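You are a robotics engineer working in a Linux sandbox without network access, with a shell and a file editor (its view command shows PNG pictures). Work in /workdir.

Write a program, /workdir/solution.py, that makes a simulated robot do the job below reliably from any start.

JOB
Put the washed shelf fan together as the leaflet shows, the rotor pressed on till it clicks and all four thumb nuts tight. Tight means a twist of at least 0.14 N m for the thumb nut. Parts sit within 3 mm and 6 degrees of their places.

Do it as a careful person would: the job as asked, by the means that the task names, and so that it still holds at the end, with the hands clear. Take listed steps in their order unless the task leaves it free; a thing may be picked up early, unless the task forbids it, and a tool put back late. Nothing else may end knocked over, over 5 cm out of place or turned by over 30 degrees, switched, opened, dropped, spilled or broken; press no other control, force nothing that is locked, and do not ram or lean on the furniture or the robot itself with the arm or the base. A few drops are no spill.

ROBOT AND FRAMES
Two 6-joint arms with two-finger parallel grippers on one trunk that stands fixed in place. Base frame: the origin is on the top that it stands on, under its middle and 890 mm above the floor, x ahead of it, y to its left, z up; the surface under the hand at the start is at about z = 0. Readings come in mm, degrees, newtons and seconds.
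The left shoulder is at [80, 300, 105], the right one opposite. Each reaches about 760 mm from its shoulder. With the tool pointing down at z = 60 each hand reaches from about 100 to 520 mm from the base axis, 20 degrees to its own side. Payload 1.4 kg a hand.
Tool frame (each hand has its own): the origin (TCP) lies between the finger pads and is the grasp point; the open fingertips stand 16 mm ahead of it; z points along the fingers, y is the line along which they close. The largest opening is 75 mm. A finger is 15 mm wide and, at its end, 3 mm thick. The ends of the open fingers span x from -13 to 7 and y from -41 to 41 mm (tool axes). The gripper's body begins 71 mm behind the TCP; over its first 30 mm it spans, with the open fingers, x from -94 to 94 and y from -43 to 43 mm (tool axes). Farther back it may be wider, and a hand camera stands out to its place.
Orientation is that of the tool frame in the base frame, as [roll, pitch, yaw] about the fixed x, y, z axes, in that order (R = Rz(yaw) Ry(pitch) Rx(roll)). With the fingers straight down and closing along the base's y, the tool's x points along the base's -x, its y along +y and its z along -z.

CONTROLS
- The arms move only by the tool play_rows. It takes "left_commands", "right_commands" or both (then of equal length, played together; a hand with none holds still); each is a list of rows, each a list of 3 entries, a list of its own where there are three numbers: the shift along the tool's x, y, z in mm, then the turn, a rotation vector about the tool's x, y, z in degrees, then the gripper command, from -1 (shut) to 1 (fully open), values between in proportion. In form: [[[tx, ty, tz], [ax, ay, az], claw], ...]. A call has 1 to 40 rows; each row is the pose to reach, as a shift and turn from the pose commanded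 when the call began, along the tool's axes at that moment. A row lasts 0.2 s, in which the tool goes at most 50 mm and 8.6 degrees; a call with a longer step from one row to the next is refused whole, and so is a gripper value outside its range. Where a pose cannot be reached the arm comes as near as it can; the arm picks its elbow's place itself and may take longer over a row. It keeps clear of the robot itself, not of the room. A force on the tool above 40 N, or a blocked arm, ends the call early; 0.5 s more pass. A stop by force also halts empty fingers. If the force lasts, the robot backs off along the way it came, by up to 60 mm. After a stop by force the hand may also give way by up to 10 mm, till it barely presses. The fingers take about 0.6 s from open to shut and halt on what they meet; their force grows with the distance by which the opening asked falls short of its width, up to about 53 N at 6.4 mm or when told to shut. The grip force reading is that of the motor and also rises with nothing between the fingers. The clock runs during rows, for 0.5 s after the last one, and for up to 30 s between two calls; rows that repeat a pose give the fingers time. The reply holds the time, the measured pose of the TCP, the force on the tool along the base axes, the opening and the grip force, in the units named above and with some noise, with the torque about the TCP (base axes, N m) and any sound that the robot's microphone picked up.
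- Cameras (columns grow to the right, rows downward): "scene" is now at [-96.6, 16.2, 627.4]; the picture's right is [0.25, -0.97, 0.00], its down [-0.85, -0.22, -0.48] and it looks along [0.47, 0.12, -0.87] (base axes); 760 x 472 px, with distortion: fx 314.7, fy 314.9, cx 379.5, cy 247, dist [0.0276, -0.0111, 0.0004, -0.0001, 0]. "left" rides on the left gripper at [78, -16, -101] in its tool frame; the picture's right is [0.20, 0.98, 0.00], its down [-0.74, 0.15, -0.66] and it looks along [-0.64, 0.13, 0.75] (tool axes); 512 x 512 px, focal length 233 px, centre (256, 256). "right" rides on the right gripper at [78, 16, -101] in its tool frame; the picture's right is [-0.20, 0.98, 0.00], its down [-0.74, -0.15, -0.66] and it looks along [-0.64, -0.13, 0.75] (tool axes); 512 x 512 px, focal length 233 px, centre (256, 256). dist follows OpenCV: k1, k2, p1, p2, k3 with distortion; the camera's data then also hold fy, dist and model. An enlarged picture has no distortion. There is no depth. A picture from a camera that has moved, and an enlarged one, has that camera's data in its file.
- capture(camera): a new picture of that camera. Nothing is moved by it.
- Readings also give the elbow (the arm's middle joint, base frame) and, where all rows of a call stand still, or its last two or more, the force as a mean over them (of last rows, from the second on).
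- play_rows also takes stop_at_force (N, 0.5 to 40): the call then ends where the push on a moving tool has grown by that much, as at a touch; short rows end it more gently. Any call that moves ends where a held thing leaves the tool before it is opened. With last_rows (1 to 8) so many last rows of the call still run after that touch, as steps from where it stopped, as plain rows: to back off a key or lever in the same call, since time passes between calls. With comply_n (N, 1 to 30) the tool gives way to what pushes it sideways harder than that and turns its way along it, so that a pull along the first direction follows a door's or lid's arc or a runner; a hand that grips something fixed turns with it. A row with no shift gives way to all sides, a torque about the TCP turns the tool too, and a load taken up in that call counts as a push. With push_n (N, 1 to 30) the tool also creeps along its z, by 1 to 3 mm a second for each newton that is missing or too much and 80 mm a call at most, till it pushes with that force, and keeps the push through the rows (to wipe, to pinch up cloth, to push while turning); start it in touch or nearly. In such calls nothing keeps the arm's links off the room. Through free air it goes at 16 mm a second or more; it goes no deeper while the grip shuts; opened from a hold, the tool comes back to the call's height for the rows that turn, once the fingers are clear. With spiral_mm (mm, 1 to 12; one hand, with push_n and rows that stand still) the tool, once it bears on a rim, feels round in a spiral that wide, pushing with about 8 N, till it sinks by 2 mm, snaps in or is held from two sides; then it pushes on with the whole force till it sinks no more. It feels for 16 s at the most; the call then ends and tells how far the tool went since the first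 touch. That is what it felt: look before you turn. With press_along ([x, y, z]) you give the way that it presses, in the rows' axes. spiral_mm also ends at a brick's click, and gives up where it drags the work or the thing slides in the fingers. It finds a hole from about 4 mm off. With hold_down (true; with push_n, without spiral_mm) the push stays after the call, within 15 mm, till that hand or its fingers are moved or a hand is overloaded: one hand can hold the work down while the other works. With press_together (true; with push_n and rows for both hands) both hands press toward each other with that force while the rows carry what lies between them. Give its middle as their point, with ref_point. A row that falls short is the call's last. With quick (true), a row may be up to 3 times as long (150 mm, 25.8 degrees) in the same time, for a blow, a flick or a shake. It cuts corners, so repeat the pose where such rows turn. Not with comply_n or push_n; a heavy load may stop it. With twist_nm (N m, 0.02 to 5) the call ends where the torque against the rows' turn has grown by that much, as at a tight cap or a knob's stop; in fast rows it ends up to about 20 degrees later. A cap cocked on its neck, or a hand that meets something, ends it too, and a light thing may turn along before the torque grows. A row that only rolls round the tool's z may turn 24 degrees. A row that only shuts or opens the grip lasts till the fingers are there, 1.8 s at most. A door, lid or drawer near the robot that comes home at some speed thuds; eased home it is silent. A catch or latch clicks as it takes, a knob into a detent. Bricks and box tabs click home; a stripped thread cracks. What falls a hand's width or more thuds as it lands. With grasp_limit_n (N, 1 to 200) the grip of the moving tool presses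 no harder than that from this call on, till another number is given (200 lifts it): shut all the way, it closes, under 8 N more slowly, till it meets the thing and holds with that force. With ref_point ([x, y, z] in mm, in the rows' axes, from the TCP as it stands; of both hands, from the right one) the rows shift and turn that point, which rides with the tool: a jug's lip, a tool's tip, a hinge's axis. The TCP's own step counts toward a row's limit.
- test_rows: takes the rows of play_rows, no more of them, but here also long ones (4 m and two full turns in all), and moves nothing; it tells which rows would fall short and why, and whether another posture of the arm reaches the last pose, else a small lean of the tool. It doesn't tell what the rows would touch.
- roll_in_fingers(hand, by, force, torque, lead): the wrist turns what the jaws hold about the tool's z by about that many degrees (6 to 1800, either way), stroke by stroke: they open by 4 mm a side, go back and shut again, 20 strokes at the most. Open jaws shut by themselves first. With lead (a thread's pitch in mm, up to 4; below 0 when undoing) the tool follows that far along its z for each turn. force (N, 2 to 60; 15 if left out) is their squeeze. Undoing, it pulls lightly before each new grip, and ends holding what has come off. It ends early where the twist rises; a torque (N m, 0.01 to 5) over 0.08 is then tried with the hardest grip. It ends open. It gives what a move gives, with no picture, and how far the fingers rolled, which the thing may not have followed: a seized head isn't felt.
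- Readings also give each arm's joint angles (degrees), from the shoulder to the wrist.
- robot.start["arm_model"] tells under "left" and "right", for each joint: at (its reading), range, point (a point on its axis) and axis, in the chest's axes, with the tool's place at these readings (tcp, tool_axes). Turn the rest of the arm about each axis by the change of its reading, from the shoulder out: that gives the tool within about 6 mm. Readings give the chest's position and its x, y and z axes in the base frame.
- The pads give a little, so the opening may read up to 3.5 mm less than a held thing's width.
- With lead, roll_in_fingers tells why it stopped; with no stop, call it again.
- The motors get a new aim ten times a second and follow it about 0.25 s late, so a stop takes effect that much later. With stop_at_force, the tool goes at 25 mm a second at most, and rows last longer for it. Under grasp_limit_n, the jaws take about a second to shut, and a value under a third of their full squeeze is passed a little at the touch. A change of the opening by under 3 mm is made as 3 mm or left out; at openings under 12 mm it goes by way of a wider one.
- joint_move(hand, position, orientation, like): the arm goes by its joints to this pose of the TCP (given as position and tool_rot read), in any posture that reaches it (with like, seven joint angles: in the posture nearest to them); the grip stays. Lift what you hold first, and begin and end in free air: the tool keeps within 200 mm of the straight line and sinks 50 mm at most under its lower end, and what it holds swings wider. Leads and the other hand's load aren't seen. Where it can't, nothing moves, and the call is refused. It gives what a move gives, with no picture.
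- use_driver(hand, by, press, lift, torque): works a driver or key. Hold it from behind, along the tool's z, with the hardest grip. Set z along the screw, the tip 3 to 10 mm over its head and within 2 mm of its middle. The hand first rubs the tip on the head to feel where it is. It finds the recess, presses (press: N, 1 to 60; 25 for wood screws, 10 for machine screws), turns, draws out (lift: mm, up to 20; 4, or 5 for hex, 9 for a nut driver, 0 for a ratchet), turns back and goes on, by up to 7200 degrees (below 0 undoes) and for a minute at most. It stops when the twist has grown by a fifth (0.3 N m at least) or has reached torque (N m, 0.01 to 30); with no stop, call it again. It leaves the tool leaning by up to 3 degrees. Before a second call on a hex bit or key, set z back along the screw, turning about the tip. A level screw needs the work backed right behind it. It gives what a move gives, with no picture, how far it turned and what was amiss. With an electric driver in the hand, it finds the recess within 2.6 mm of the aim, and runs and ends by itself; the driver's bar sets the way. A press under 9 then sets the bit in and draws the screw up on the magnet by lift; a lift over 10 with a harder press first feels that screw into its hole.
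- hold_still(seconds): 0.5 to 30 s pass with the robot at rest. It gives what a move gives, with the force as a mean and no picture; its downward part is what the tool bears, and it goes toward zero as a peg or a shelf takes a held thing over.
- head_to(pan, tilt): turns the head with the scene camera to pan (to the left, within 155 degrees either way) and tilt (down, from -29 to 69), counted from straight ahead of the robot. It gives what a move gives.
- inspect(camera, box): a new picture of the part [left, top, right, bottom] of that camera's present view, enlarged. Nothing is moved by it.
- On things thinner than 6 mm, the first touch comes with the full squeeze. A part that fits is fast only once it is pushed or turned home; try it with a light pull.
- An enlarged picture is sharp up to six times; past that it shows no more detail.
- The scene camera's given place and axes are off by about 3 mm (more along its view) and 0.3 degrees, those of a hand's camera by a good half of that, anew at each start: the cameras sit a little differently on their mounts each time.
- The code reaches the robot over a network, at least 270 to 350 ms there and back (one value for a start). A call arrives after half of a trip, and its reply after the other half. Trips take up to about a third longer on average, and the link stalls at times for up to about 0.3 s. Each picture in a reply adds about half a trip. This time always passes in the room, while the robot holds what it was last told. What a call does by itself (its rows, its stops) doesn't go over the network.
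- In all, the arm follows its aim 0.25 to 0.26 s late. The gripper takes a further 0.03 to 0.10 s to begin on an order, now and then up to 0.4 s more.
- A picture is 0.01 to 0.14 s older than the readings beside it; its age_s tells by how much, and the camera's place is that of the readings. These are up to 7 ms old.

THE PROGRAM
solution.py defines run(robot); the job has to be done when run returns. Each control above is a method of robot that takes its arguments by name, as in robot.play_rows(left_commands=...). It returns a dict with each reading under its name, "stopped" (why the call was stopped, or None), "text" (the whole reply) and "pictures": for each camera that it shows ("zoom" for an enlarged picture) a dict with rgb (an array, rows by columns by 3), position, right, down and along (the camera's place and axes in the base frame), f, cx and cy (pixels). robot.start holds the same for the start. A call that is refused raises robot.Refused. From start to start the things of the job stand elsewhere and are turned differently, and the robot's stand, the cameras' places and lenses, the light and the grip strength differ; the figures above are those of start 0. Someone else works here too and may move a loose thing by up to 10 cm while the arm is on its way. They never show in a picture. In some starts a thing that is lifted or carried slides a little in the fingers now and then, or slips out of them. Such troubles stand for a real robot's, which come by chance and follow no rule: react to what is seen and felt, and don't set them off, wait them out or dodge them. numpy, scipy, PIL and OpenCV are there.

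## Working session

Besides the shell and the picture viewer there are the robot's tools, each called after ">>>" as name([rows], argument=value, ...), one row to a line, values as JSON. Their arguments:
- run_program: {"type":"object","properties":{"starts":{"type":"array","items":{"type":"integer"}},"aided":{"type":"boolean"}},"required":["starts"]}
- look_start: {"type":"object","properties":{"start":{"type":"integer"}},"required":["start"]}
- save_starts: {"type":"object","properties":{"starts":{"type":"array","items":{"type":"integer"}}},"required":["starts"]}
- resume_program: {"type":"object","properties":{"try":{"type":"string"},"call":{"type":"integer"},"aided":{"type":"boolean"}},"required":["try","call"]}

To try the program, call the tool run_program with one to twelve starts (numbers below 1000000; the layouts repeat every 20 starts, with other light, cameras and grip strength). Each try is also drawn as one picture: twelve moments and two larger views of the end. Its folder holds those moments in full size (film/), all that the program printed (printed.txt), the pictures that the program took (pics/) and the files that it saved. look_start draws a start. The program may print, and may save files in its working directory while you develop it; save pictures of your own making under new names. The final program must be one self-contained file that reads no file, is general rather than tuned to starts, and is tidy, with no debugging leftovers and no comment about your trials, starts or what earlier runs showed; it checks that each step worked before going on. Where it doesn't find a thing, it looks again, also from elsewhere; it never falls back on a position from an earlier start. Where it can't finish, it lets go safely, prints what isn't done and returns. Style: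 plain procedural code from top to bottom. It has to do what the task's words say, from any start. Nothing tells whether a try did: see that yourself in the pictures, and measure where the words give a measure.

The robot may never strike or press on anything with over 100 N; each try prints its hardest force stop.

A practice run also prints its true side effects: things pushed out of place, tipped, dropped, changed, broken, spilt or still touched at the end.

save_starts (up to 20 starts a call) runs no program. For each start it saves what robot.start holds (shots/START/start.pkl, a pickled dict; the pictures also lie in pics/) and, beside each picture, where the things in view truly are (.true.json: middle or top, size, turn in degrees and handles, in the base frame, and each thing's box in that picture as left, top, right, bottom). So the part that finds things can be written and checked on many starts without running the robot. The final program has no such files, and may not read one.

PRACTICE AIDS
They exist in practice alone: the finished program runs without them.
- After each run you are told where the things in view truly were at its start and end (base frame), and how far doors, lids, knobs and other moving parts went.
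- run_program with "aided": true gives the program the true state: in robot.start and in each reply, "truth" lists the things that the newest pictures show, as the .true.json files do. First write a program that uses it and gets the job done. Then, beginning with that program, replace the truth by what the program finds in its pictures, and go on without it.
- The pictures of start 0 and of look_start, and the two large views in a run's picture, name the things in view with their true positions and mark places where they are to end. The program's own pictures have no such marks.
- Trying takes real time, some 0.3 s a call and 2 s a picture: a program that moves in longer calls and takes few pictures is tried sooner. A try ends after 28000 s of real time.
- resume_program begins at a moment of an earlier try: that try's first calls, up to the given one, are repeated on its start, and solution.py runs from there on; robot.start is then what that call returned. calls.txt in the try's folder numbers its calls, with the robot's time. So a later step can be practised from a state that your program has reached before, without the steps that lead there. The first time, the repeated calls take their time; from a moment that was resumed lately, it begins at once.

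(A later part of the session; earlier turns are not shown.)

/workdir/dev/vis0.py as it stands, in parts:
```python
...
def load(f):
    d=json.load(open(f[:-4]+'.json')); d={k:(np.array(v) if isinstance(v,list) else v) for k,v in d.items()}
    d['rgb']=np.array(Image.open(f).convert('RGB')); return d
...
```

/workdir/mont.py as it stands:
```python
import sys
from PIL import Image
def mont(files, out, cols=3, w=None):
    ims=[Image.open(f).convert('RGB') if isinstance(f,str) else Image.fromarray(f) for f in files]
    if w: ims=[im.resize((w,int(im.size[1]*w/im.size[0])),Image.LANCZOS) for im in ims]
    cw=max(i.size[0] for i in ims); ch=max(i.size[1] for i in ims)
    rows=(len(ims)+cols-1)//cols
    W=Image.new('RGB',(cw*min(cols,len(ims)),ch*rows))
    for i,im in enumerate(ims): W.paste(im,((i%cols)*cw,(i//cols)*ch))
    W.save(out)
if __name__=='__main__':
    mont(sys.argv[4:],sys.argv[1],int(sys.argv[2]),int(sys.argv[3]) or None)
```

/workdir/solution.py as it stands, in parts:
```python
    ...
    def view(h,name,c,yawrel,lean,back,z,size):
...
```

View /tmp/a.png

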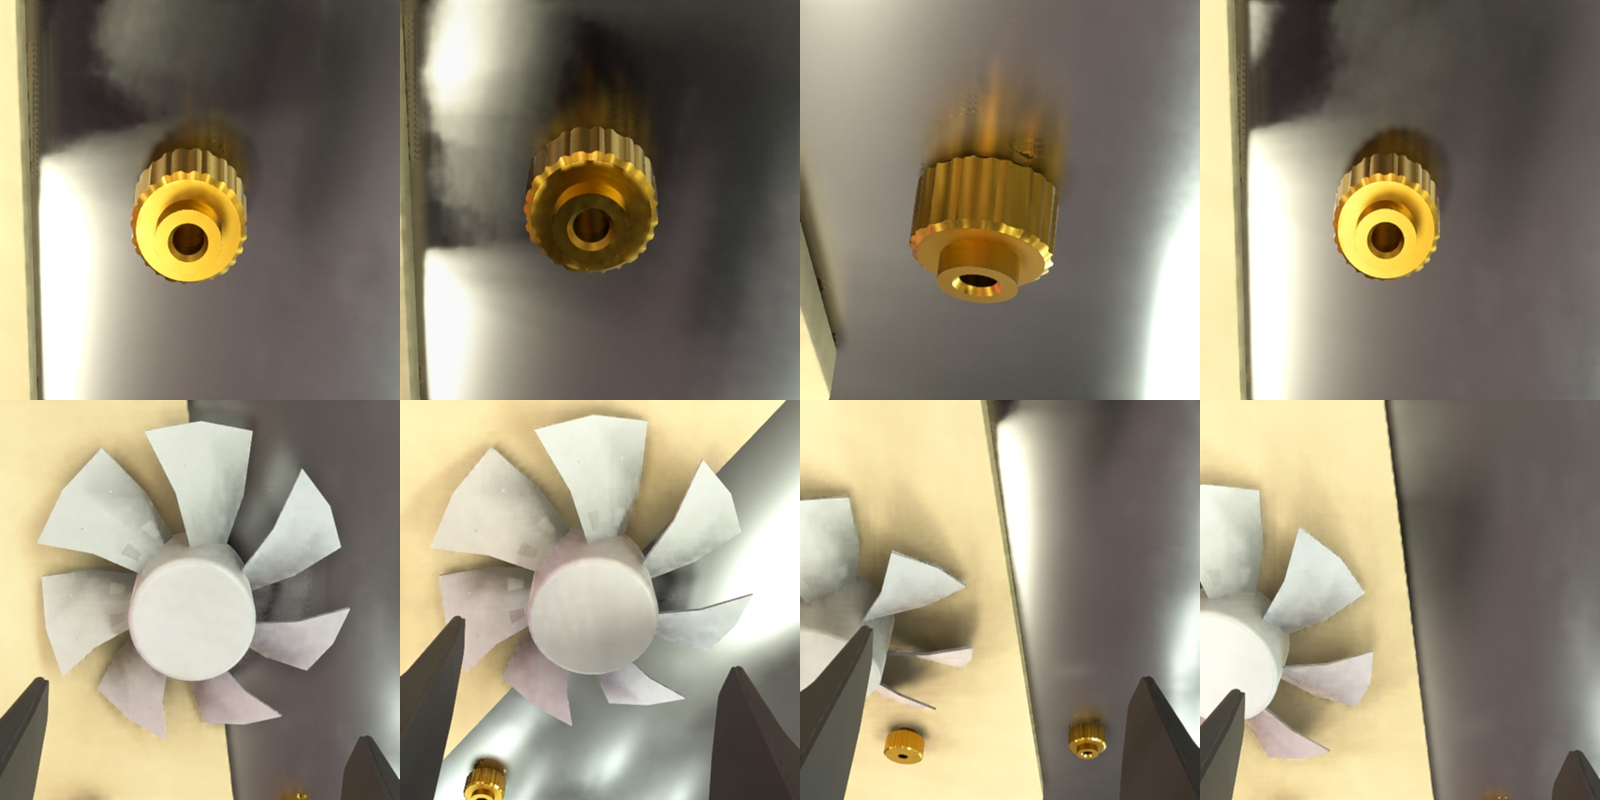

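View /tmp/b.png

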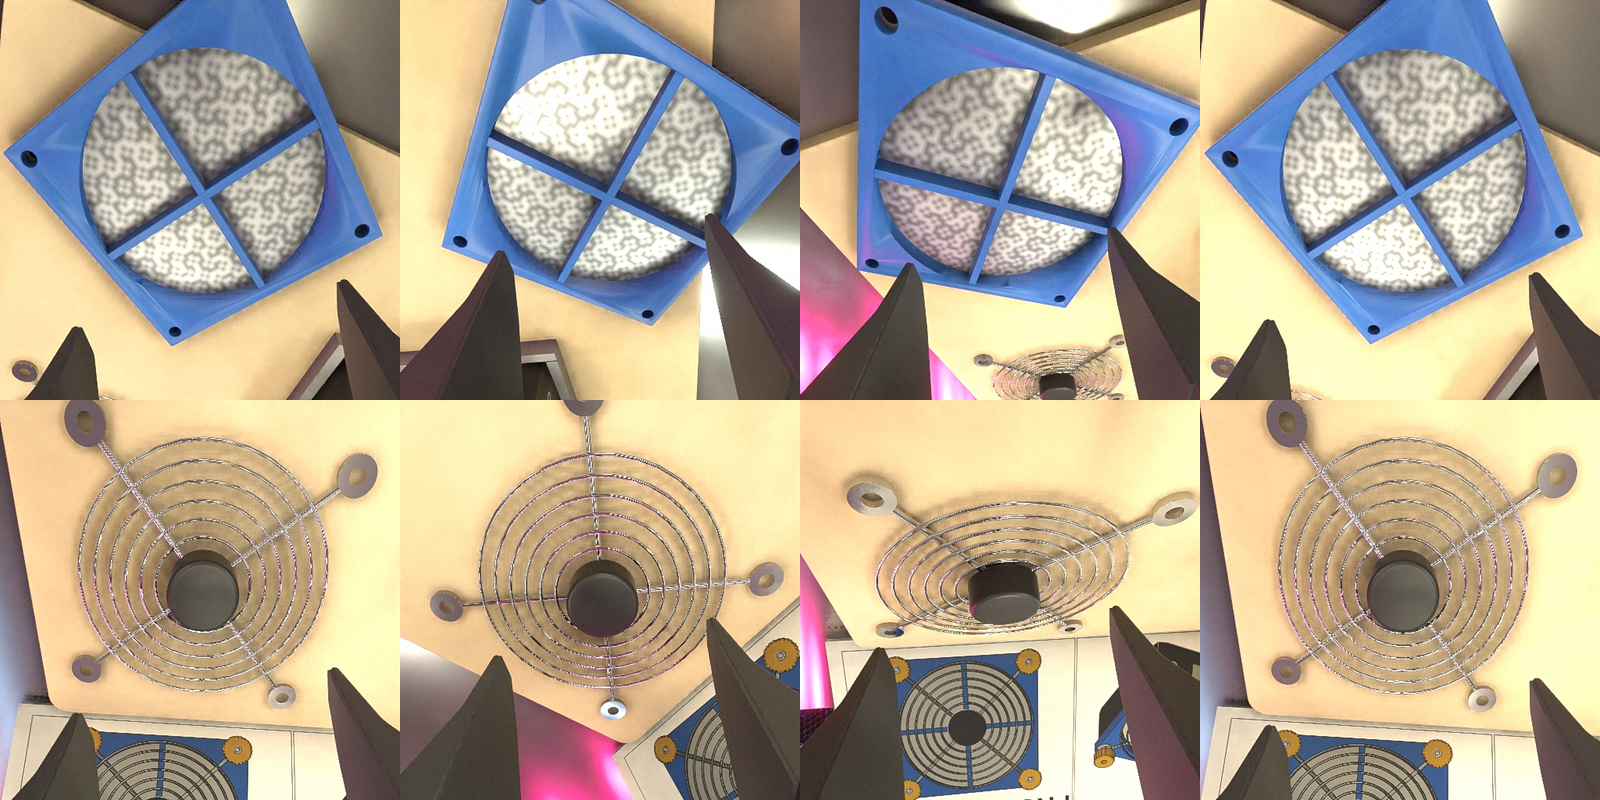

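```bash
cd /workdir
python3 -c "
import pickle,numpy as np
from mont import mont
L=pickle.load(open('runs/005_start2/log.pkl','rb'))
mont([L[i]['zoom']['rgb'] for i in (4,5)],'/tmp/a.png',2,1024)
"
```

```text
(no output)
```

View /tmp/a.png

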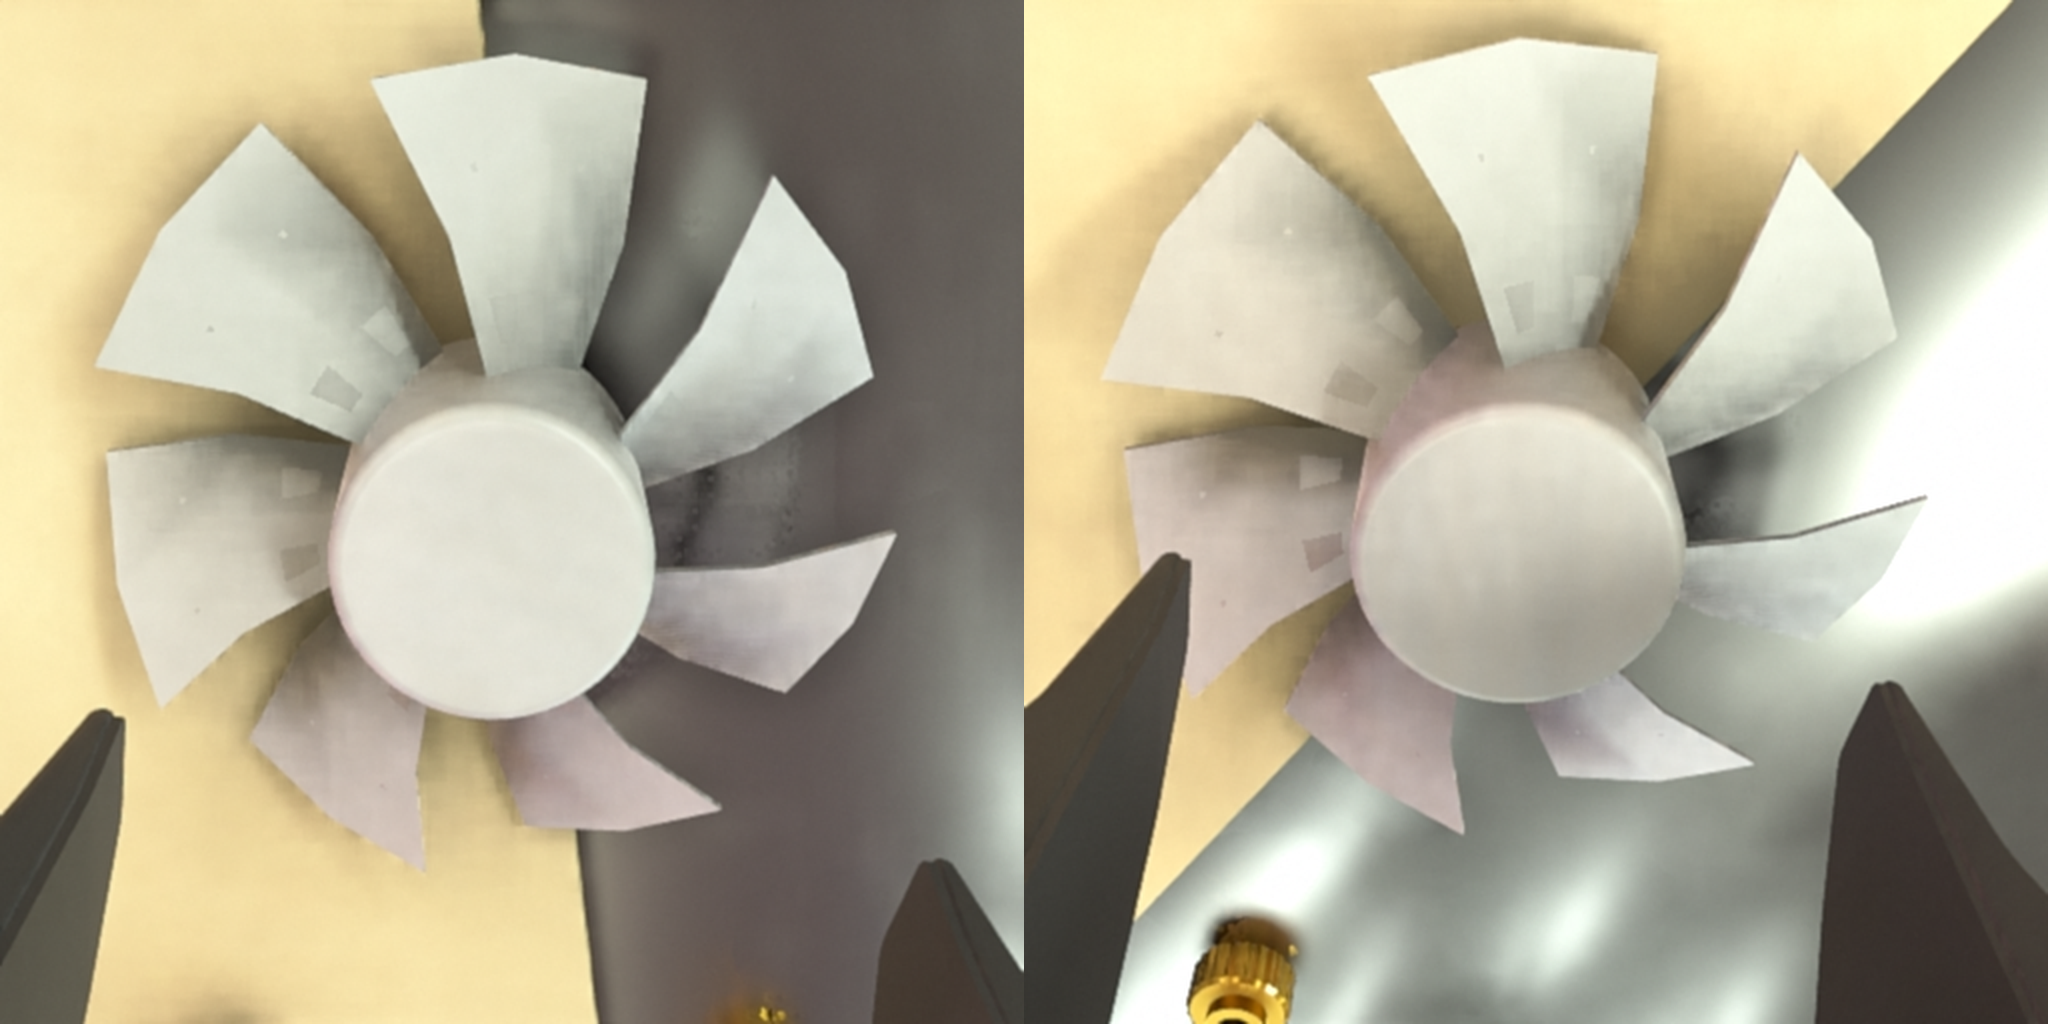

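```bash
cd /workdir; python3 -c "
import numpy as np
from scipy.optimize import least_squares
from scipy.spatial.transform import Rotation as Rot
import pickle
np.set_printoptions(precision=2,suppress=True,linewidth=200)
L=pickle.load(open('runs/005_start2/log.pkl','rb'))
p=L[4]['zoom']
V=[dict(A=(372,79),B=(517,54),C=(646,79),D=(450,240),E=(624,240),F=(485,375),G=(582,366)),
dict(A=(773,176),B=(846,271),C=(873,377),D=(700,327),E=(750,452),F=(624,430)),
dict(A=(896,532),B=(851,628),C=(786,693),D=(765,568),E=(707,666),F=(656,572)),
dict(A=(722,807),B=(630,830),C=(521,824),D=(628,745)),
dict(A=(425,872),B=(333,815),C=(250,740),D=(416,773)),
dict(A=(161,708),B=(117,580),C=(107,452),D=(240,636),E=(232,434)),
dict(A=(96,365),B=(160,232),C=(261,122),D=(238,395),E=(378,240),F=(352,442),G=(442,343))]
rim=[(329,560),(656,560),(492,719),(490,404),(377,672),(607,672)]
N='ABCDEFG'
x0=np.array([[54,15,20],[54,0,12],[54,-15,4],[37,15,20],[37,-15,4],[20,15,20],[20,-15,4]],float)
def res(x):
    P=x[7:28].reshape(7,3); out=[]
    R=np.array([p['right'],p['down'],p['along']])@Rot.from_rotvec(x[3:6],degrees=True).as_matrix().T
    o=p['position']+x[:3]
    for k,v in enumerate(V):
        for n,uv in v.items():
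            r,a,z=P[N.index(n)]; a=np.radians(a+x[6]-k*360/7)
            C=R@(np.array([294+r*np.cos(a),224+r*np.sin(a),12+z])-o)
            out+=list(C[:2]/C[2]*p['f']+[p['cx'],p['cy']]-((np.array(uv)+.5)/2-.5))
    for uv in rim:
        u,v=(np.array(uv)+.5)/2-.5; d=R.T@np.array([(u-p['cx'])/p['f'],(v-p['cy'])/p['f'],1]); q=o+d*(41.3-o[2])/d[2]
        out.append((np.hypot(q[0]-294,q[1]-224)-x[28])*4)
    return np.r_[out,x[:3]/30,x[3:6]/10,(P[1,0]-54)*10,P[1,1]]
r=least_squares(res,np.r_[np.zeros(6),160,x0.ravel(),20])
print(r.x[:7],'\n',r.x[7:28].reshape(7,3),r.x[28],np.std(r.fun))
"
```

```text
[  4.24   1.78  -0.35   0.16   1.65   0.33 171.32] 
 [[ 53.92  17.32  18.84]
 [ 54.     0.    11.54]
 [ 53.98 -17.16   4.11]
 [ 36.91  10.76  19.44]
 [ 37.38 -23.61   5.34]
 [ 22.08   5.66  19.83]
 [ 21.81 -30.31   3.32]] 20.833323402389126 1.6723763204426676
```

```bash
cd /workdir/dev; cat > p1_geom.py <<'EOF'
import cv2
import numpy as np
from scipy.spatial.transform import Rotation

X, Y, Z = np.eye(3)

# ---------------------------------------------------------------- poses (4 x 4, mm and degrees)


def unit(v):
    return v / np.maximum(np.linalg.norm(v, axis=-1, keepdims=True), 1e-9)


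def rot(vector):
    return cv2.Rodrigues(np.radians(np.asarray(vector, float)))[0]


def rotvec(matrix):
    return Rotation.from_matrix(matrix[:3, :3]).as_rotvec(degrees=True)


def frame(position=(0, 0, 0), rotation=np.eye(3)):
    pose = np.eye(4)
    pose[:3, :3], pose[:3, 3] = rotation, position
    return pose


def inv(pose):
    return frame(-pose[:3, :3].T @ pose[:3, 3], pose[:3, :3].T)


def apply(pose, points):
    return np.asarray(points, float) @ pose[:3, :3].T + pose[:3, 3]


def twist(step):
    return frame(step[:3], rot(step[3:]))


def untwist(pose):
    return np.r_[pose[:3, 3], rotvec(pose)]


def shifted(pose, by):
    return frame(by) @ pose


def heading(vector):
    return np.degrees(np.arctan2(vector[1], vector[0]))


def angle(a, b):
    return np.degrees(np.arccos(np.clip(unit(a) @ unit(b), -1, 1)))


def wrap(degrees, period=360):
    return (degrees + period / 2) % period - period / 2


def polar(radius, degrees, z=0.0):
    return np.array([radius * np.cos(np.radians(degrees)), radius * np.sin(np.radians(degrees)), z])


def turn_onto(a, b):
    """The smallest rotation that lays direction a on direction b."""
    return rot(unit(np.cross(a, b)) * angle(a, b))

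EOF
cat > p2_shapes.py <<'EOF'
# ---------------------------------------------------------------- the parts' shapes
# A part's frame has its origin in the middle of its underside, z up. An edge point is a row of:
# place, tangent, outward direction, tone (how the inside differs from the outside), and the
# normals of the two faces that meet there.

ANY, DARK, LIGHT, BLUE, BRASS = range(5)
D = dict(a=60., zt=38., bore=56.5, n=68.5, nz=12., ly0=-18., ly1=42., lz0=16., lz1=33.4, disc=21., dz=3., sr=2.5,
         fa=60.5, fz=11., fr=55., fw=2., fh=3.2, gk=15., gz=17., ge=7.5, gh=3.25, gt=2., gr0=20., gr1=55., gwz=3., gw=.8, gs=1., gsz=1.,
         hub=21., nr=9.9, nh=2.3, nc=5.5, nch=.8,
         Ar=54., Aa=17.3, Az=18.8, Br=54., Bz=11.5, Cr=54., Ca=-17.2, Cz=4.1, Dr=37., Da=10.8, Dz=19.4, Er=37.4, Ea=-23.6, Ez=5.3, Fa=5.7, Fz=19.8, Ga=-30.3, Gz=3.3)


def edge_rows(places, tangents, face_a, face_b, tone, outward=None):
    face_a, face_b = np.asarray(face_a, float), np.asarray(face_b, float)
    outward = face_a + face_b if outward is None else outward
    columns = np.broadcast_arrays(places, tangents, outward, face_a, face_b)
    return np.column_stack(list(columns) + [np.full(len(places), tone)])


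def line(a, b, face_a, face_b, tone, step=3.0, outward=None):
    a, b = np.asarray(a, float), np.asarray(b, float)
    count = max(2, int(np.linalg.norm(b - a) / step))
    along = (np.arange(count) + 0.5)[:, None] / count
    return edge_rows(a + along * (b - a), unit(b - a), face_a, face_b, tone, outward)


def rim(centre, radius, up, tone, step=3.0, hole=False):
    """The edge between a cylinder's wall and its top (up = 1) or bottom (up = -1)."""
    turns = np.linspace(0, 2 * np.pi, max(12, int(2 * np.pi * radius / step)), endpoint=False)
    radial = np.column_stack([np.cos(turns), np.sin(turns), 0 * turns])
    return edge_rows(np.asarray(centre) + radius * radial, np.cross(Z, radial),
                     -radial if hole else radial, up * Z, tone)


def flanks(centre, radius, top, eye, tone, step=1.5):
    """The two outlines of an upright cylinder as seen from eye."""
    centre = np.asarray(centre, float)
    toward = eye - centre
    spread = np.degrees(np.arccos(min(1.0, radius / max(np.hypot(*toward[:2]), 1e-6))))
    rows = []
    for side in (-1, 1):
        out = polar(1, heading(toward) + side * spread)
        foot = centre + radius * out
        rows.append(line(foot, [foot[0], foot[1], top], unit(toward), -unit(toward), tone, step, out))
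    return np.vstack(rows)


def repeated(rows, count):
    rows = np.vstack(rows)
    copies = []
    for k in range(count):
        copy = rows.copy()
        copy[:, :15] = (rows[:, :15].reshape(-1, 3) @ rot(Z * 360 * k / count).T).reshape(-1, 15)
        copies.append(copy)
    return np.vstack(copies)


def studs():
    return [np.array([x, y, 0.0]) for x in (-52.5, 52.5) for y in (-52.5, 52.5)]


def housing_edges(eye):
    a, zt, n, nz = D['a'], D['zt'], D['n'], D['nz']
    y0, y1, z0, z1 = D['ly0'], D['ly1'], D['lz0'], D['lz1']
    label = [line([-a, y0, z], [-a, y1, z], -X, X, LIGHT, 3, out) for z, out in ((z0, -Z), (z1, Z))]
    label += [line([-a, y, z0], [-a, y, z1], -X, X, LIGHT, 3, out) for y, out in ((y0, -Y), (y1, Y))]
    side = [line([a, -48, zt], [a, 48, zt], X, Z, DARK),
            line([n, -n, nz], [n, n, nz], X, Z, BLUE, 4),
            line([n, -n, 0], [n, n, 0], X, -Z, BLUE, 4)]
    return np.vstack([repeated(side, 4), rim([0, 0, zt], D['bore'], 1, DARK, hole=True),
                      rim([0, 0, 0], D['bore'], -1, DARK, hole=True),
                      rim([0, 0, D['dz']], D['disc'], 1, DARK), rim([0, 0, 0], D['disc'], -1, DARK)]
                     + label + [flanks(s + Z * (zt + 1), D['sr'], 61, eye, ANY, 3) for s in studs()])


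def housing_solid(p):
    square, radius, z = np.abs(p[..., :2]).max(-1), np.hypot(p[..., 0], p[..., 1]), p[..., 2]
    return (((square < 60) & (radius > 56.5) & (z < 38)) | ((square > 60) & (square < 68.5) & (z < 12))
            | ((radius < 15) & (z < 22)))


def rotor_edges(eye):
    d = D
    outline = [polar(22, d['Fa'], d['Fz']), polar(d['Dr'], d['Da'], d['Dz']), polar(d['Ar'], d['Aa'], d['Az']), polar(d['Br'], 0, d['Bz']),
               polar(d['Cr'], d['Ca'], d['Cz']), polar(d['Er'], d['Ea'], d['Ez']), polar(22, d['Ga'], d['Gz'])]
    middle = np.mean(outline, axis=0)
    vane = [line(a, b, Z, -Z, ANY, 3, unit((a + b) / 2 - middle)) for a, b in zip(outline, outline[1:])]
    return np.vstack([repeated(vane, 7), rim([0, 0, 29.3], D['hub'], 1, ANY, 2), flanks([0, 0, 20], D['hub'], 29, eye, ANY)])


def rotor_solid(p):
    return (np.hypot(p[..., 0], p[..., 1]) < 21) & (p[..., 2] > 0) & (p[..., 2] < 29.5)


def filter_edges(eye):
    a, z, r, w = D['fa'], D['fz'], D['fr'], D['fw']
    quarter = [line([a, -a, z], [a, a, z], X, Z, BLUE), line([a, -a, 0], [a, a, 0], X, -Z, BLUE),
               line([4, w, z], [r - 3, w, z], Y, Z, BLUE), line([4, -w, z], [r - 3, -w, z], -Y, Z, BLUE),
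               rim([52.5, 52.5, z], D['fh'], 1, LIGHT, 1.5, hole=True)]
    holes = quarter[-1]
    holes[:, 9:12] = -Z
    return np.vstack([repeated(quarter, 4), rim([0, 0, z], r, 1, BLUE, hole=True)])


def filter_solid(p):
    return (np.abs(p[..., :2]).max(-1) < 60.3) & (p[..., 2] > 0) & (p[..., 2] < D['fz'] - .3)


def guard_edges(eye):
    d = D
    corner = np.array([52.5, 52.5, d['gt']])
    eyelet = [rim(corner, d['ge'], 1, ANY, 1.5), rim(corner - Z * d['gt'], d['ge'], -1, ANY, 1.5),
              rim(corner, d['gh'], 1, ANY, 1.2, hole=True)]
    rows = [repeated(eyelet, 4), rim([0, 0, d['gz'] - .5], d['gk'], 1, DARK, 1.5), flanks([0, 0, 5], d['gk'], d['gz'] - 1, eye, DARK)]
    wires = [rim([0, 0, d['gwz']], r, 1, ANY, 9) for r in np.linspace(d['gr0'], d['gr1'], 6)[2:]]
    wires.append(repeated([line(polar(18, 45, d['gsz']), polar(65, 45, d['gsz']), Z, Z, ANY, 5)], 4))
    wires = np.vstack(wires)
    toward = unit(eye - wires[:, :3])
    across = unit(np.cross(wires[:, 3:6], toward))
    for side in (-1, 1):
        rows.append(edge_rows(wires[:, :3] + side * d['gw'] * across, wires[:, 3:6], toward, -toward, ANY, side * across))
    return np.vstack(rows)


def guard_solid(p):
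    return (np.hypot(p[..., 0], p[..., 1]) < 15) & (p[..., 2] > 0) & (p[..., 2] < 16.5)


def nut_edges(eye):
    r, c = D['nr'], D['nch']
    bore = rim([0, 0, 15], D['nh'], 1, LIGHT, 1, hole=True)
    bore[:, 9:12] = -Z
    bore = bore if eye[2] > 15 else bore[:0]
    entry = rim([0, 0, .9], D['nh'], -1, LIGHT, 1, hole=True)
    entry[:, 9:12] = Z
    entry = entry if eye[2] < 0 else entry[:0]
    return np.vstack([rim([0, 0, 15 - c], r, 1, BRASS, 1.2), rim([0, 0, 4 + c], r, -1, BRASS, 1.2),
                      flanks([0, 0, 5], r, 14, eye, BRASS, 1.2), rim([0, 0, 0], D['nc'], -1, ANY, 1.2),
                      flanks([0, 0, 0], D['nc'], 4, eye, ANY, 1.2), bore, entry])


def nut_solid(p):
    radius, z = np.hypot(p[..., 0], p[..., 1]), p[..., 2]
    return (z > 0.2) & (z < 14.5) & (radius > 3) & (radius < np.where(z > 4.5, 9.6, 5.3))


EDGES = dict(housing=housing_edges, rotor=rotor_edges, filter=filter_edges, guard=guard_edges, nut=nut_edges)
SOLID = dict(housing=housing_solid, rotor=rotor_solid, filter=filter_solid, guard=guard_solid, nut=nut_solid)

EOF
cat > p3_fit.py <<'EOF'
# ---------------------------------------------------------------- fitting shapes to pictures


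def make_view(picture):
    """A picture with its camera's pose, in the form that the fitting works on."""
    axes = np.column_stack([picture["right"], picture["down"], picture["along"]])
    rgb = np.asarray(picture["rgb"], np.float32)
    return dict(rgb=rgb, pose=frame(picture["position"], Rotation.from_matrix(axes).as_matrix()),
                f=picture["f"], centre=np.array([picture["cx"], picture["cy"]]) - 0.5,
                size=np.array(rgb.shape[1::-1]))


def project(view, points):
    local = apply(inv(view["pose"]), points)
    return local[..., :2] / np.maximum(local[..., 2:], 1.0) * view["f"] + view["centre"]


def hidden(points, eye, solid, pose=np.eye(4)):
    reach = np.r_[1.5:12:1.5, 12:90:3.0][:, None]
    return solid(apply(inv(pose), points[:, None] + unit(eye - points)[:, None] * reach)).any(1)


def outline(view, kind, pose, covers=()):
    """The edge points of a part that show as outlines in this view, in the part's frame."""
    eye = apply(inv(pose), view["pose"][:3, 3])
    rows = EDGES[kind](eye)
    toward = unit(eye - rows[:, :3])
    facing = np.column_stack([np.sum(toward * rows[:, 9:12], 1), np.sum(toward * rows[:, 12:15], 1)])
    rows = rows[(facing.max(1) > 0.03) & (facing.min(1) < 0)]
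    pixels = project(view, apply(pose, rows[:, :3]))
    rows = rows[np.all((pixels > 4) & (pixels < view["size"] - 5), 1)]
    points = rows[:, :3] + 0.4 * unit(rows[:, 6:9])
    covered = hidden(points, eye, SOLID[kind])
    for solid, where in covers:
        covered |= hidden(points, eye, solid, inv(pose) @ where)
    return rows[~covered]


def edge_normals(view, pose, rows):
    """Where edge points fall in the picture, their outward normals there, and pixels per mm."""
    points = apply(pose, rows[:, :3])
    pixels = project(view, points)
    along = unit(project(view, apply(pose, rows[:, :3] + 0.1 * rows[:, 3:6])) - pixels)
    normals = along[:, ::-1] * [1, -1]
    outward = project(view, apply(pose, rows[:, :3] + 0.1 * rows[:, 6:9])) - pixels
    normals *= np.where(np.sum(normals * outward, 1) < 0, -1, 1)[:, None]
    return pixels, normals, view["f"] / np.maximum((points - view["pose"][:3, 3]) @ view["pose"][:3, 2], 20)


def step_strength(inner, outer, tone):
    """How strongly the step from the inner to the outer colour is of the expected kind."""
    level = (inner + outer).mean(-1) / 2 + 30
    lighter = (outer - inner).mean(-1) / level
    warmth = [(c[..., 0] - c[..., 2]) / (c[..., 0] + c[..., 2] + 30) for c in (inner, outer)]
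    size = np.linalg.norm(outer - inner, axis=-1) / 1.7 / level + np.abs(warmth[1] - warmth[0])
    agrees = np.select([tone == DARK, tone == LIGHT, tone == BLUE, tone == BRASS],
                       [lighter, -lighter, warmth[1] - warmth[0], warmth[0] - warmth[1]], size)
    return np.minimum(size, 3 * np.maximum(agrees, 0))


def find_edges(view, pixels, normals, tone, reach):
    """The three best steps across each edge point, as offsets along the normal, with strengths."""
    pitch = max(1.0, reach / 14)
    image = view["rgb"] if pitch < 1.5 else cv2.GaussianBlur(view["rgb"], (0, 0), pitch / 2)
    half = int(reach / pitch) + 3
    offsets = np.arange(-half, half + 1) * pitch
    profile = 0
    for slide in (-1.5, 0, 1.5):
        at = pixels[:, None] + normals[:, None] * offsets[:, None] + (normals[:, None, ::-1] * [1, -1]) * slide * pitch
        at = at.astype(np.float32)
        profile = profile + cv2.remap(image, at[..., 0], at[..., 1], cv2.INTER_LINEAR, borderMode=cv2.BORDER_REPLICATE) / 3
    strength = step_strength(profile[:, :-2], profile[:, 2:], tone[:, None])
    before, here, after = strength[:, :-2], strength[:, 1:-1], strength[:, 2:]
    peaks = np.where((here >= before) & (here > after), here, 0)
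    best = np.argsort(-peaks, 1)[:, :3]
    before, here, after, peaks = (np.take_along_axis(v, best, 1) for v in (before, here, after, peaks))
    between = np.clip((before - after) / (2 * (before - 2 * here + after) - 1e-9), -0.5, 0.5)
    return offsets[2:-2][best] + between * pitch, peaks


def fit(view, targets, pose, reaches=(4, 2, 1), slack=(10, 10, 10, 5, 5, 10), covers=()):
    """Move a rigid group of parts, each given as (kind, pose within the group), from pose onto its
    outlines. reaches are the search widths in mm, slack is how far the first pose may be off.
    Returns the pose and the share of the outline that was found in place."""
    first, share = pose, 0.0
    stiffness = 1 / np.square(slack)
    for reach in reaches:
        rows = []
        for kind, place in targets:
            others = [(SOLID[k], pose @ p) for k, p in targets if p is not place]
            part = outline(view, kind, pose @ place, list(covers) + others)
            part[:, :3] = apply(place, part[:, :3])
            part[:, 3:9] = (part[:, 3:9].reshape(-1, 3) @ place[:3, :3].T).reshape(-1, 6)
            rows.append(part)
        rows = np.vstack(rows)
        if len(rows) < 15:
            return pose, 0.0
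        pixels, normals, scale = edge_normals(view, pose, rows)
        offsets, strengths = find_edges(view, pixels, normals, rows[:, 15], max(2.0, reach * np.median(scale)))
        trust = np.clip((strengths - 0.03) / 0.12, 0, 1) * np.sqrt(strengths / (strengths[:, :1] + 1e-9))
        finest = np.maximum(0.2, 0.5 / scale)
        for shrink in (0.8, 0.6, 0.45, 0.35, 0.25, 0.25):
            now = project(view, apply(pose, rows[:, :3]))
            gaps = (offsets - np.sum((now - pixels) * normals, 1)[:, None]) / scale[:, None]
            width = np.maximum(reach * shrink, finest)
            weights = trust / (1 + (gaps / width[:, None]) ** 2) ** 2
            choice = weights.argmax(1)[:, None]
            gap, weight = (np.take_along_axis(v, choice, 1)[:, 0] for v in (gaps, weights))
            slopes = np.column_stack([
                np.sum((project(view, apply(pose @ twist(0.01 * e), rows[:, :3])) - now) * normals, 1) / scale / 0.01
                for e in np.eye(6)])
            weight = weight / (2.5 * width) ** 2
            normal = slopes.T @ (slopes * weight[:, None]) + np.diag(stiffness)
            pull = slopes.T @ (weight * gap) - stiffness * untwist(inv(first) @ pose)
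            pose = pose @ twist(np.linalg.solve(normal, pull))
        share = float(np.mean(((np.abs(gaps) < 2 * finest[:, None]) * trust).max(1)))
        view["last"] = (rows, gaps, weights)
    return pose, share

EOF
cat > mk.sh <<'EOF'
cd /workdir/dev; cat p[0-9]*_*.py > lib.py
EOF
sh mk.sh
cat > dbg.py <<'EOF'
from lib import *
import json,pickle,glob
from PIL import Image
import sys; sys.path.insert(0,'/workdir')
from mont import mont
np.set_printoptions(precision=2,suppress=True,linewidth=200)
def load(f):
    d=json.load(open(f[:-4]+'.json')); d={k:(np.array(v) if isinstance(v,list) else v) for k,v in d.items()}
    d['rgb']=np.array(Image.open(f).convert('RGB')); return d
def draw(view,items,k=1,text=None,covers=()):
    im=cv2.resize(view['rgb'].astype(np.uint8),None,fx=k,fy=k,interpolation=cv2.INTER_CUBIC)
    cols=[(255,0,0),(0,255,0),(255,0,255),(0,255,255),(255,128,0)]
    for i,(kind,pose) in enumerate(items):
        rows=outline(view,kind,pose,covers)
        for u in project(view,apply(pose,rows[:,:3])):
            cv2.circle(im,tuple((((u+.5)*k-.5)*16).astype(int)),16,cols[i%5],-1,cv2.LINE_AA,4)
    if text: cv2.putText(im,text,(4,16),0,.5,(255,255,0),1,cv2.LINE_AA)
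    return im
I4=np.eye(4)
EOF
cat > t1.py <<'EOF'
from dbg import *
import time
ims=[]
for n,kind,c,yaw in ((6,'housing',(290,-30,12),0),(7,'rotor',(167,161,12),45),(8,'guard',(143,-23,12),101),(9,'filter',(212,-210,12),-86)):
    v=make_view(load(f'../runs/002_start0/pics/{n:03d}_zoom.png'))
    best=None;t=time.time()
    for dy in ((0,) if kind!='rotor' else range(0,51,8)):
        p,s=fit(v,[(kind,I4)],frame(c,rot(Z*(yaw+dy))),(8,5,3,1.5,1))
        if best is None or s>best[1]: best=(p,s)
    print(kind,untwist(best[0]),best[1],time.time()-t)
    ims.append(draw(v,[(kind,best[0])]))
mont(ims,'/tmp/a.png',2)
EOF
python3 t1.py
```

```text
housing [285.35 -27.64  12.8   -0.23  -0.3   -0.05] 0.7435900568962097 0.04503798484802246
rotor [163.26 163.01  12.03   0.16  -0.37  66.67] 0.8956480026245117 0.19784045219421387
guard [138.81 -20.32  13.13  -2.51  -0.41 100.56] 0.5900481939315796 0.04379987716674805
filter [ 212.38 -211.      2.1     0.59    0.08  -85.94] 0.7006816267967224 0.0325009822845459
```

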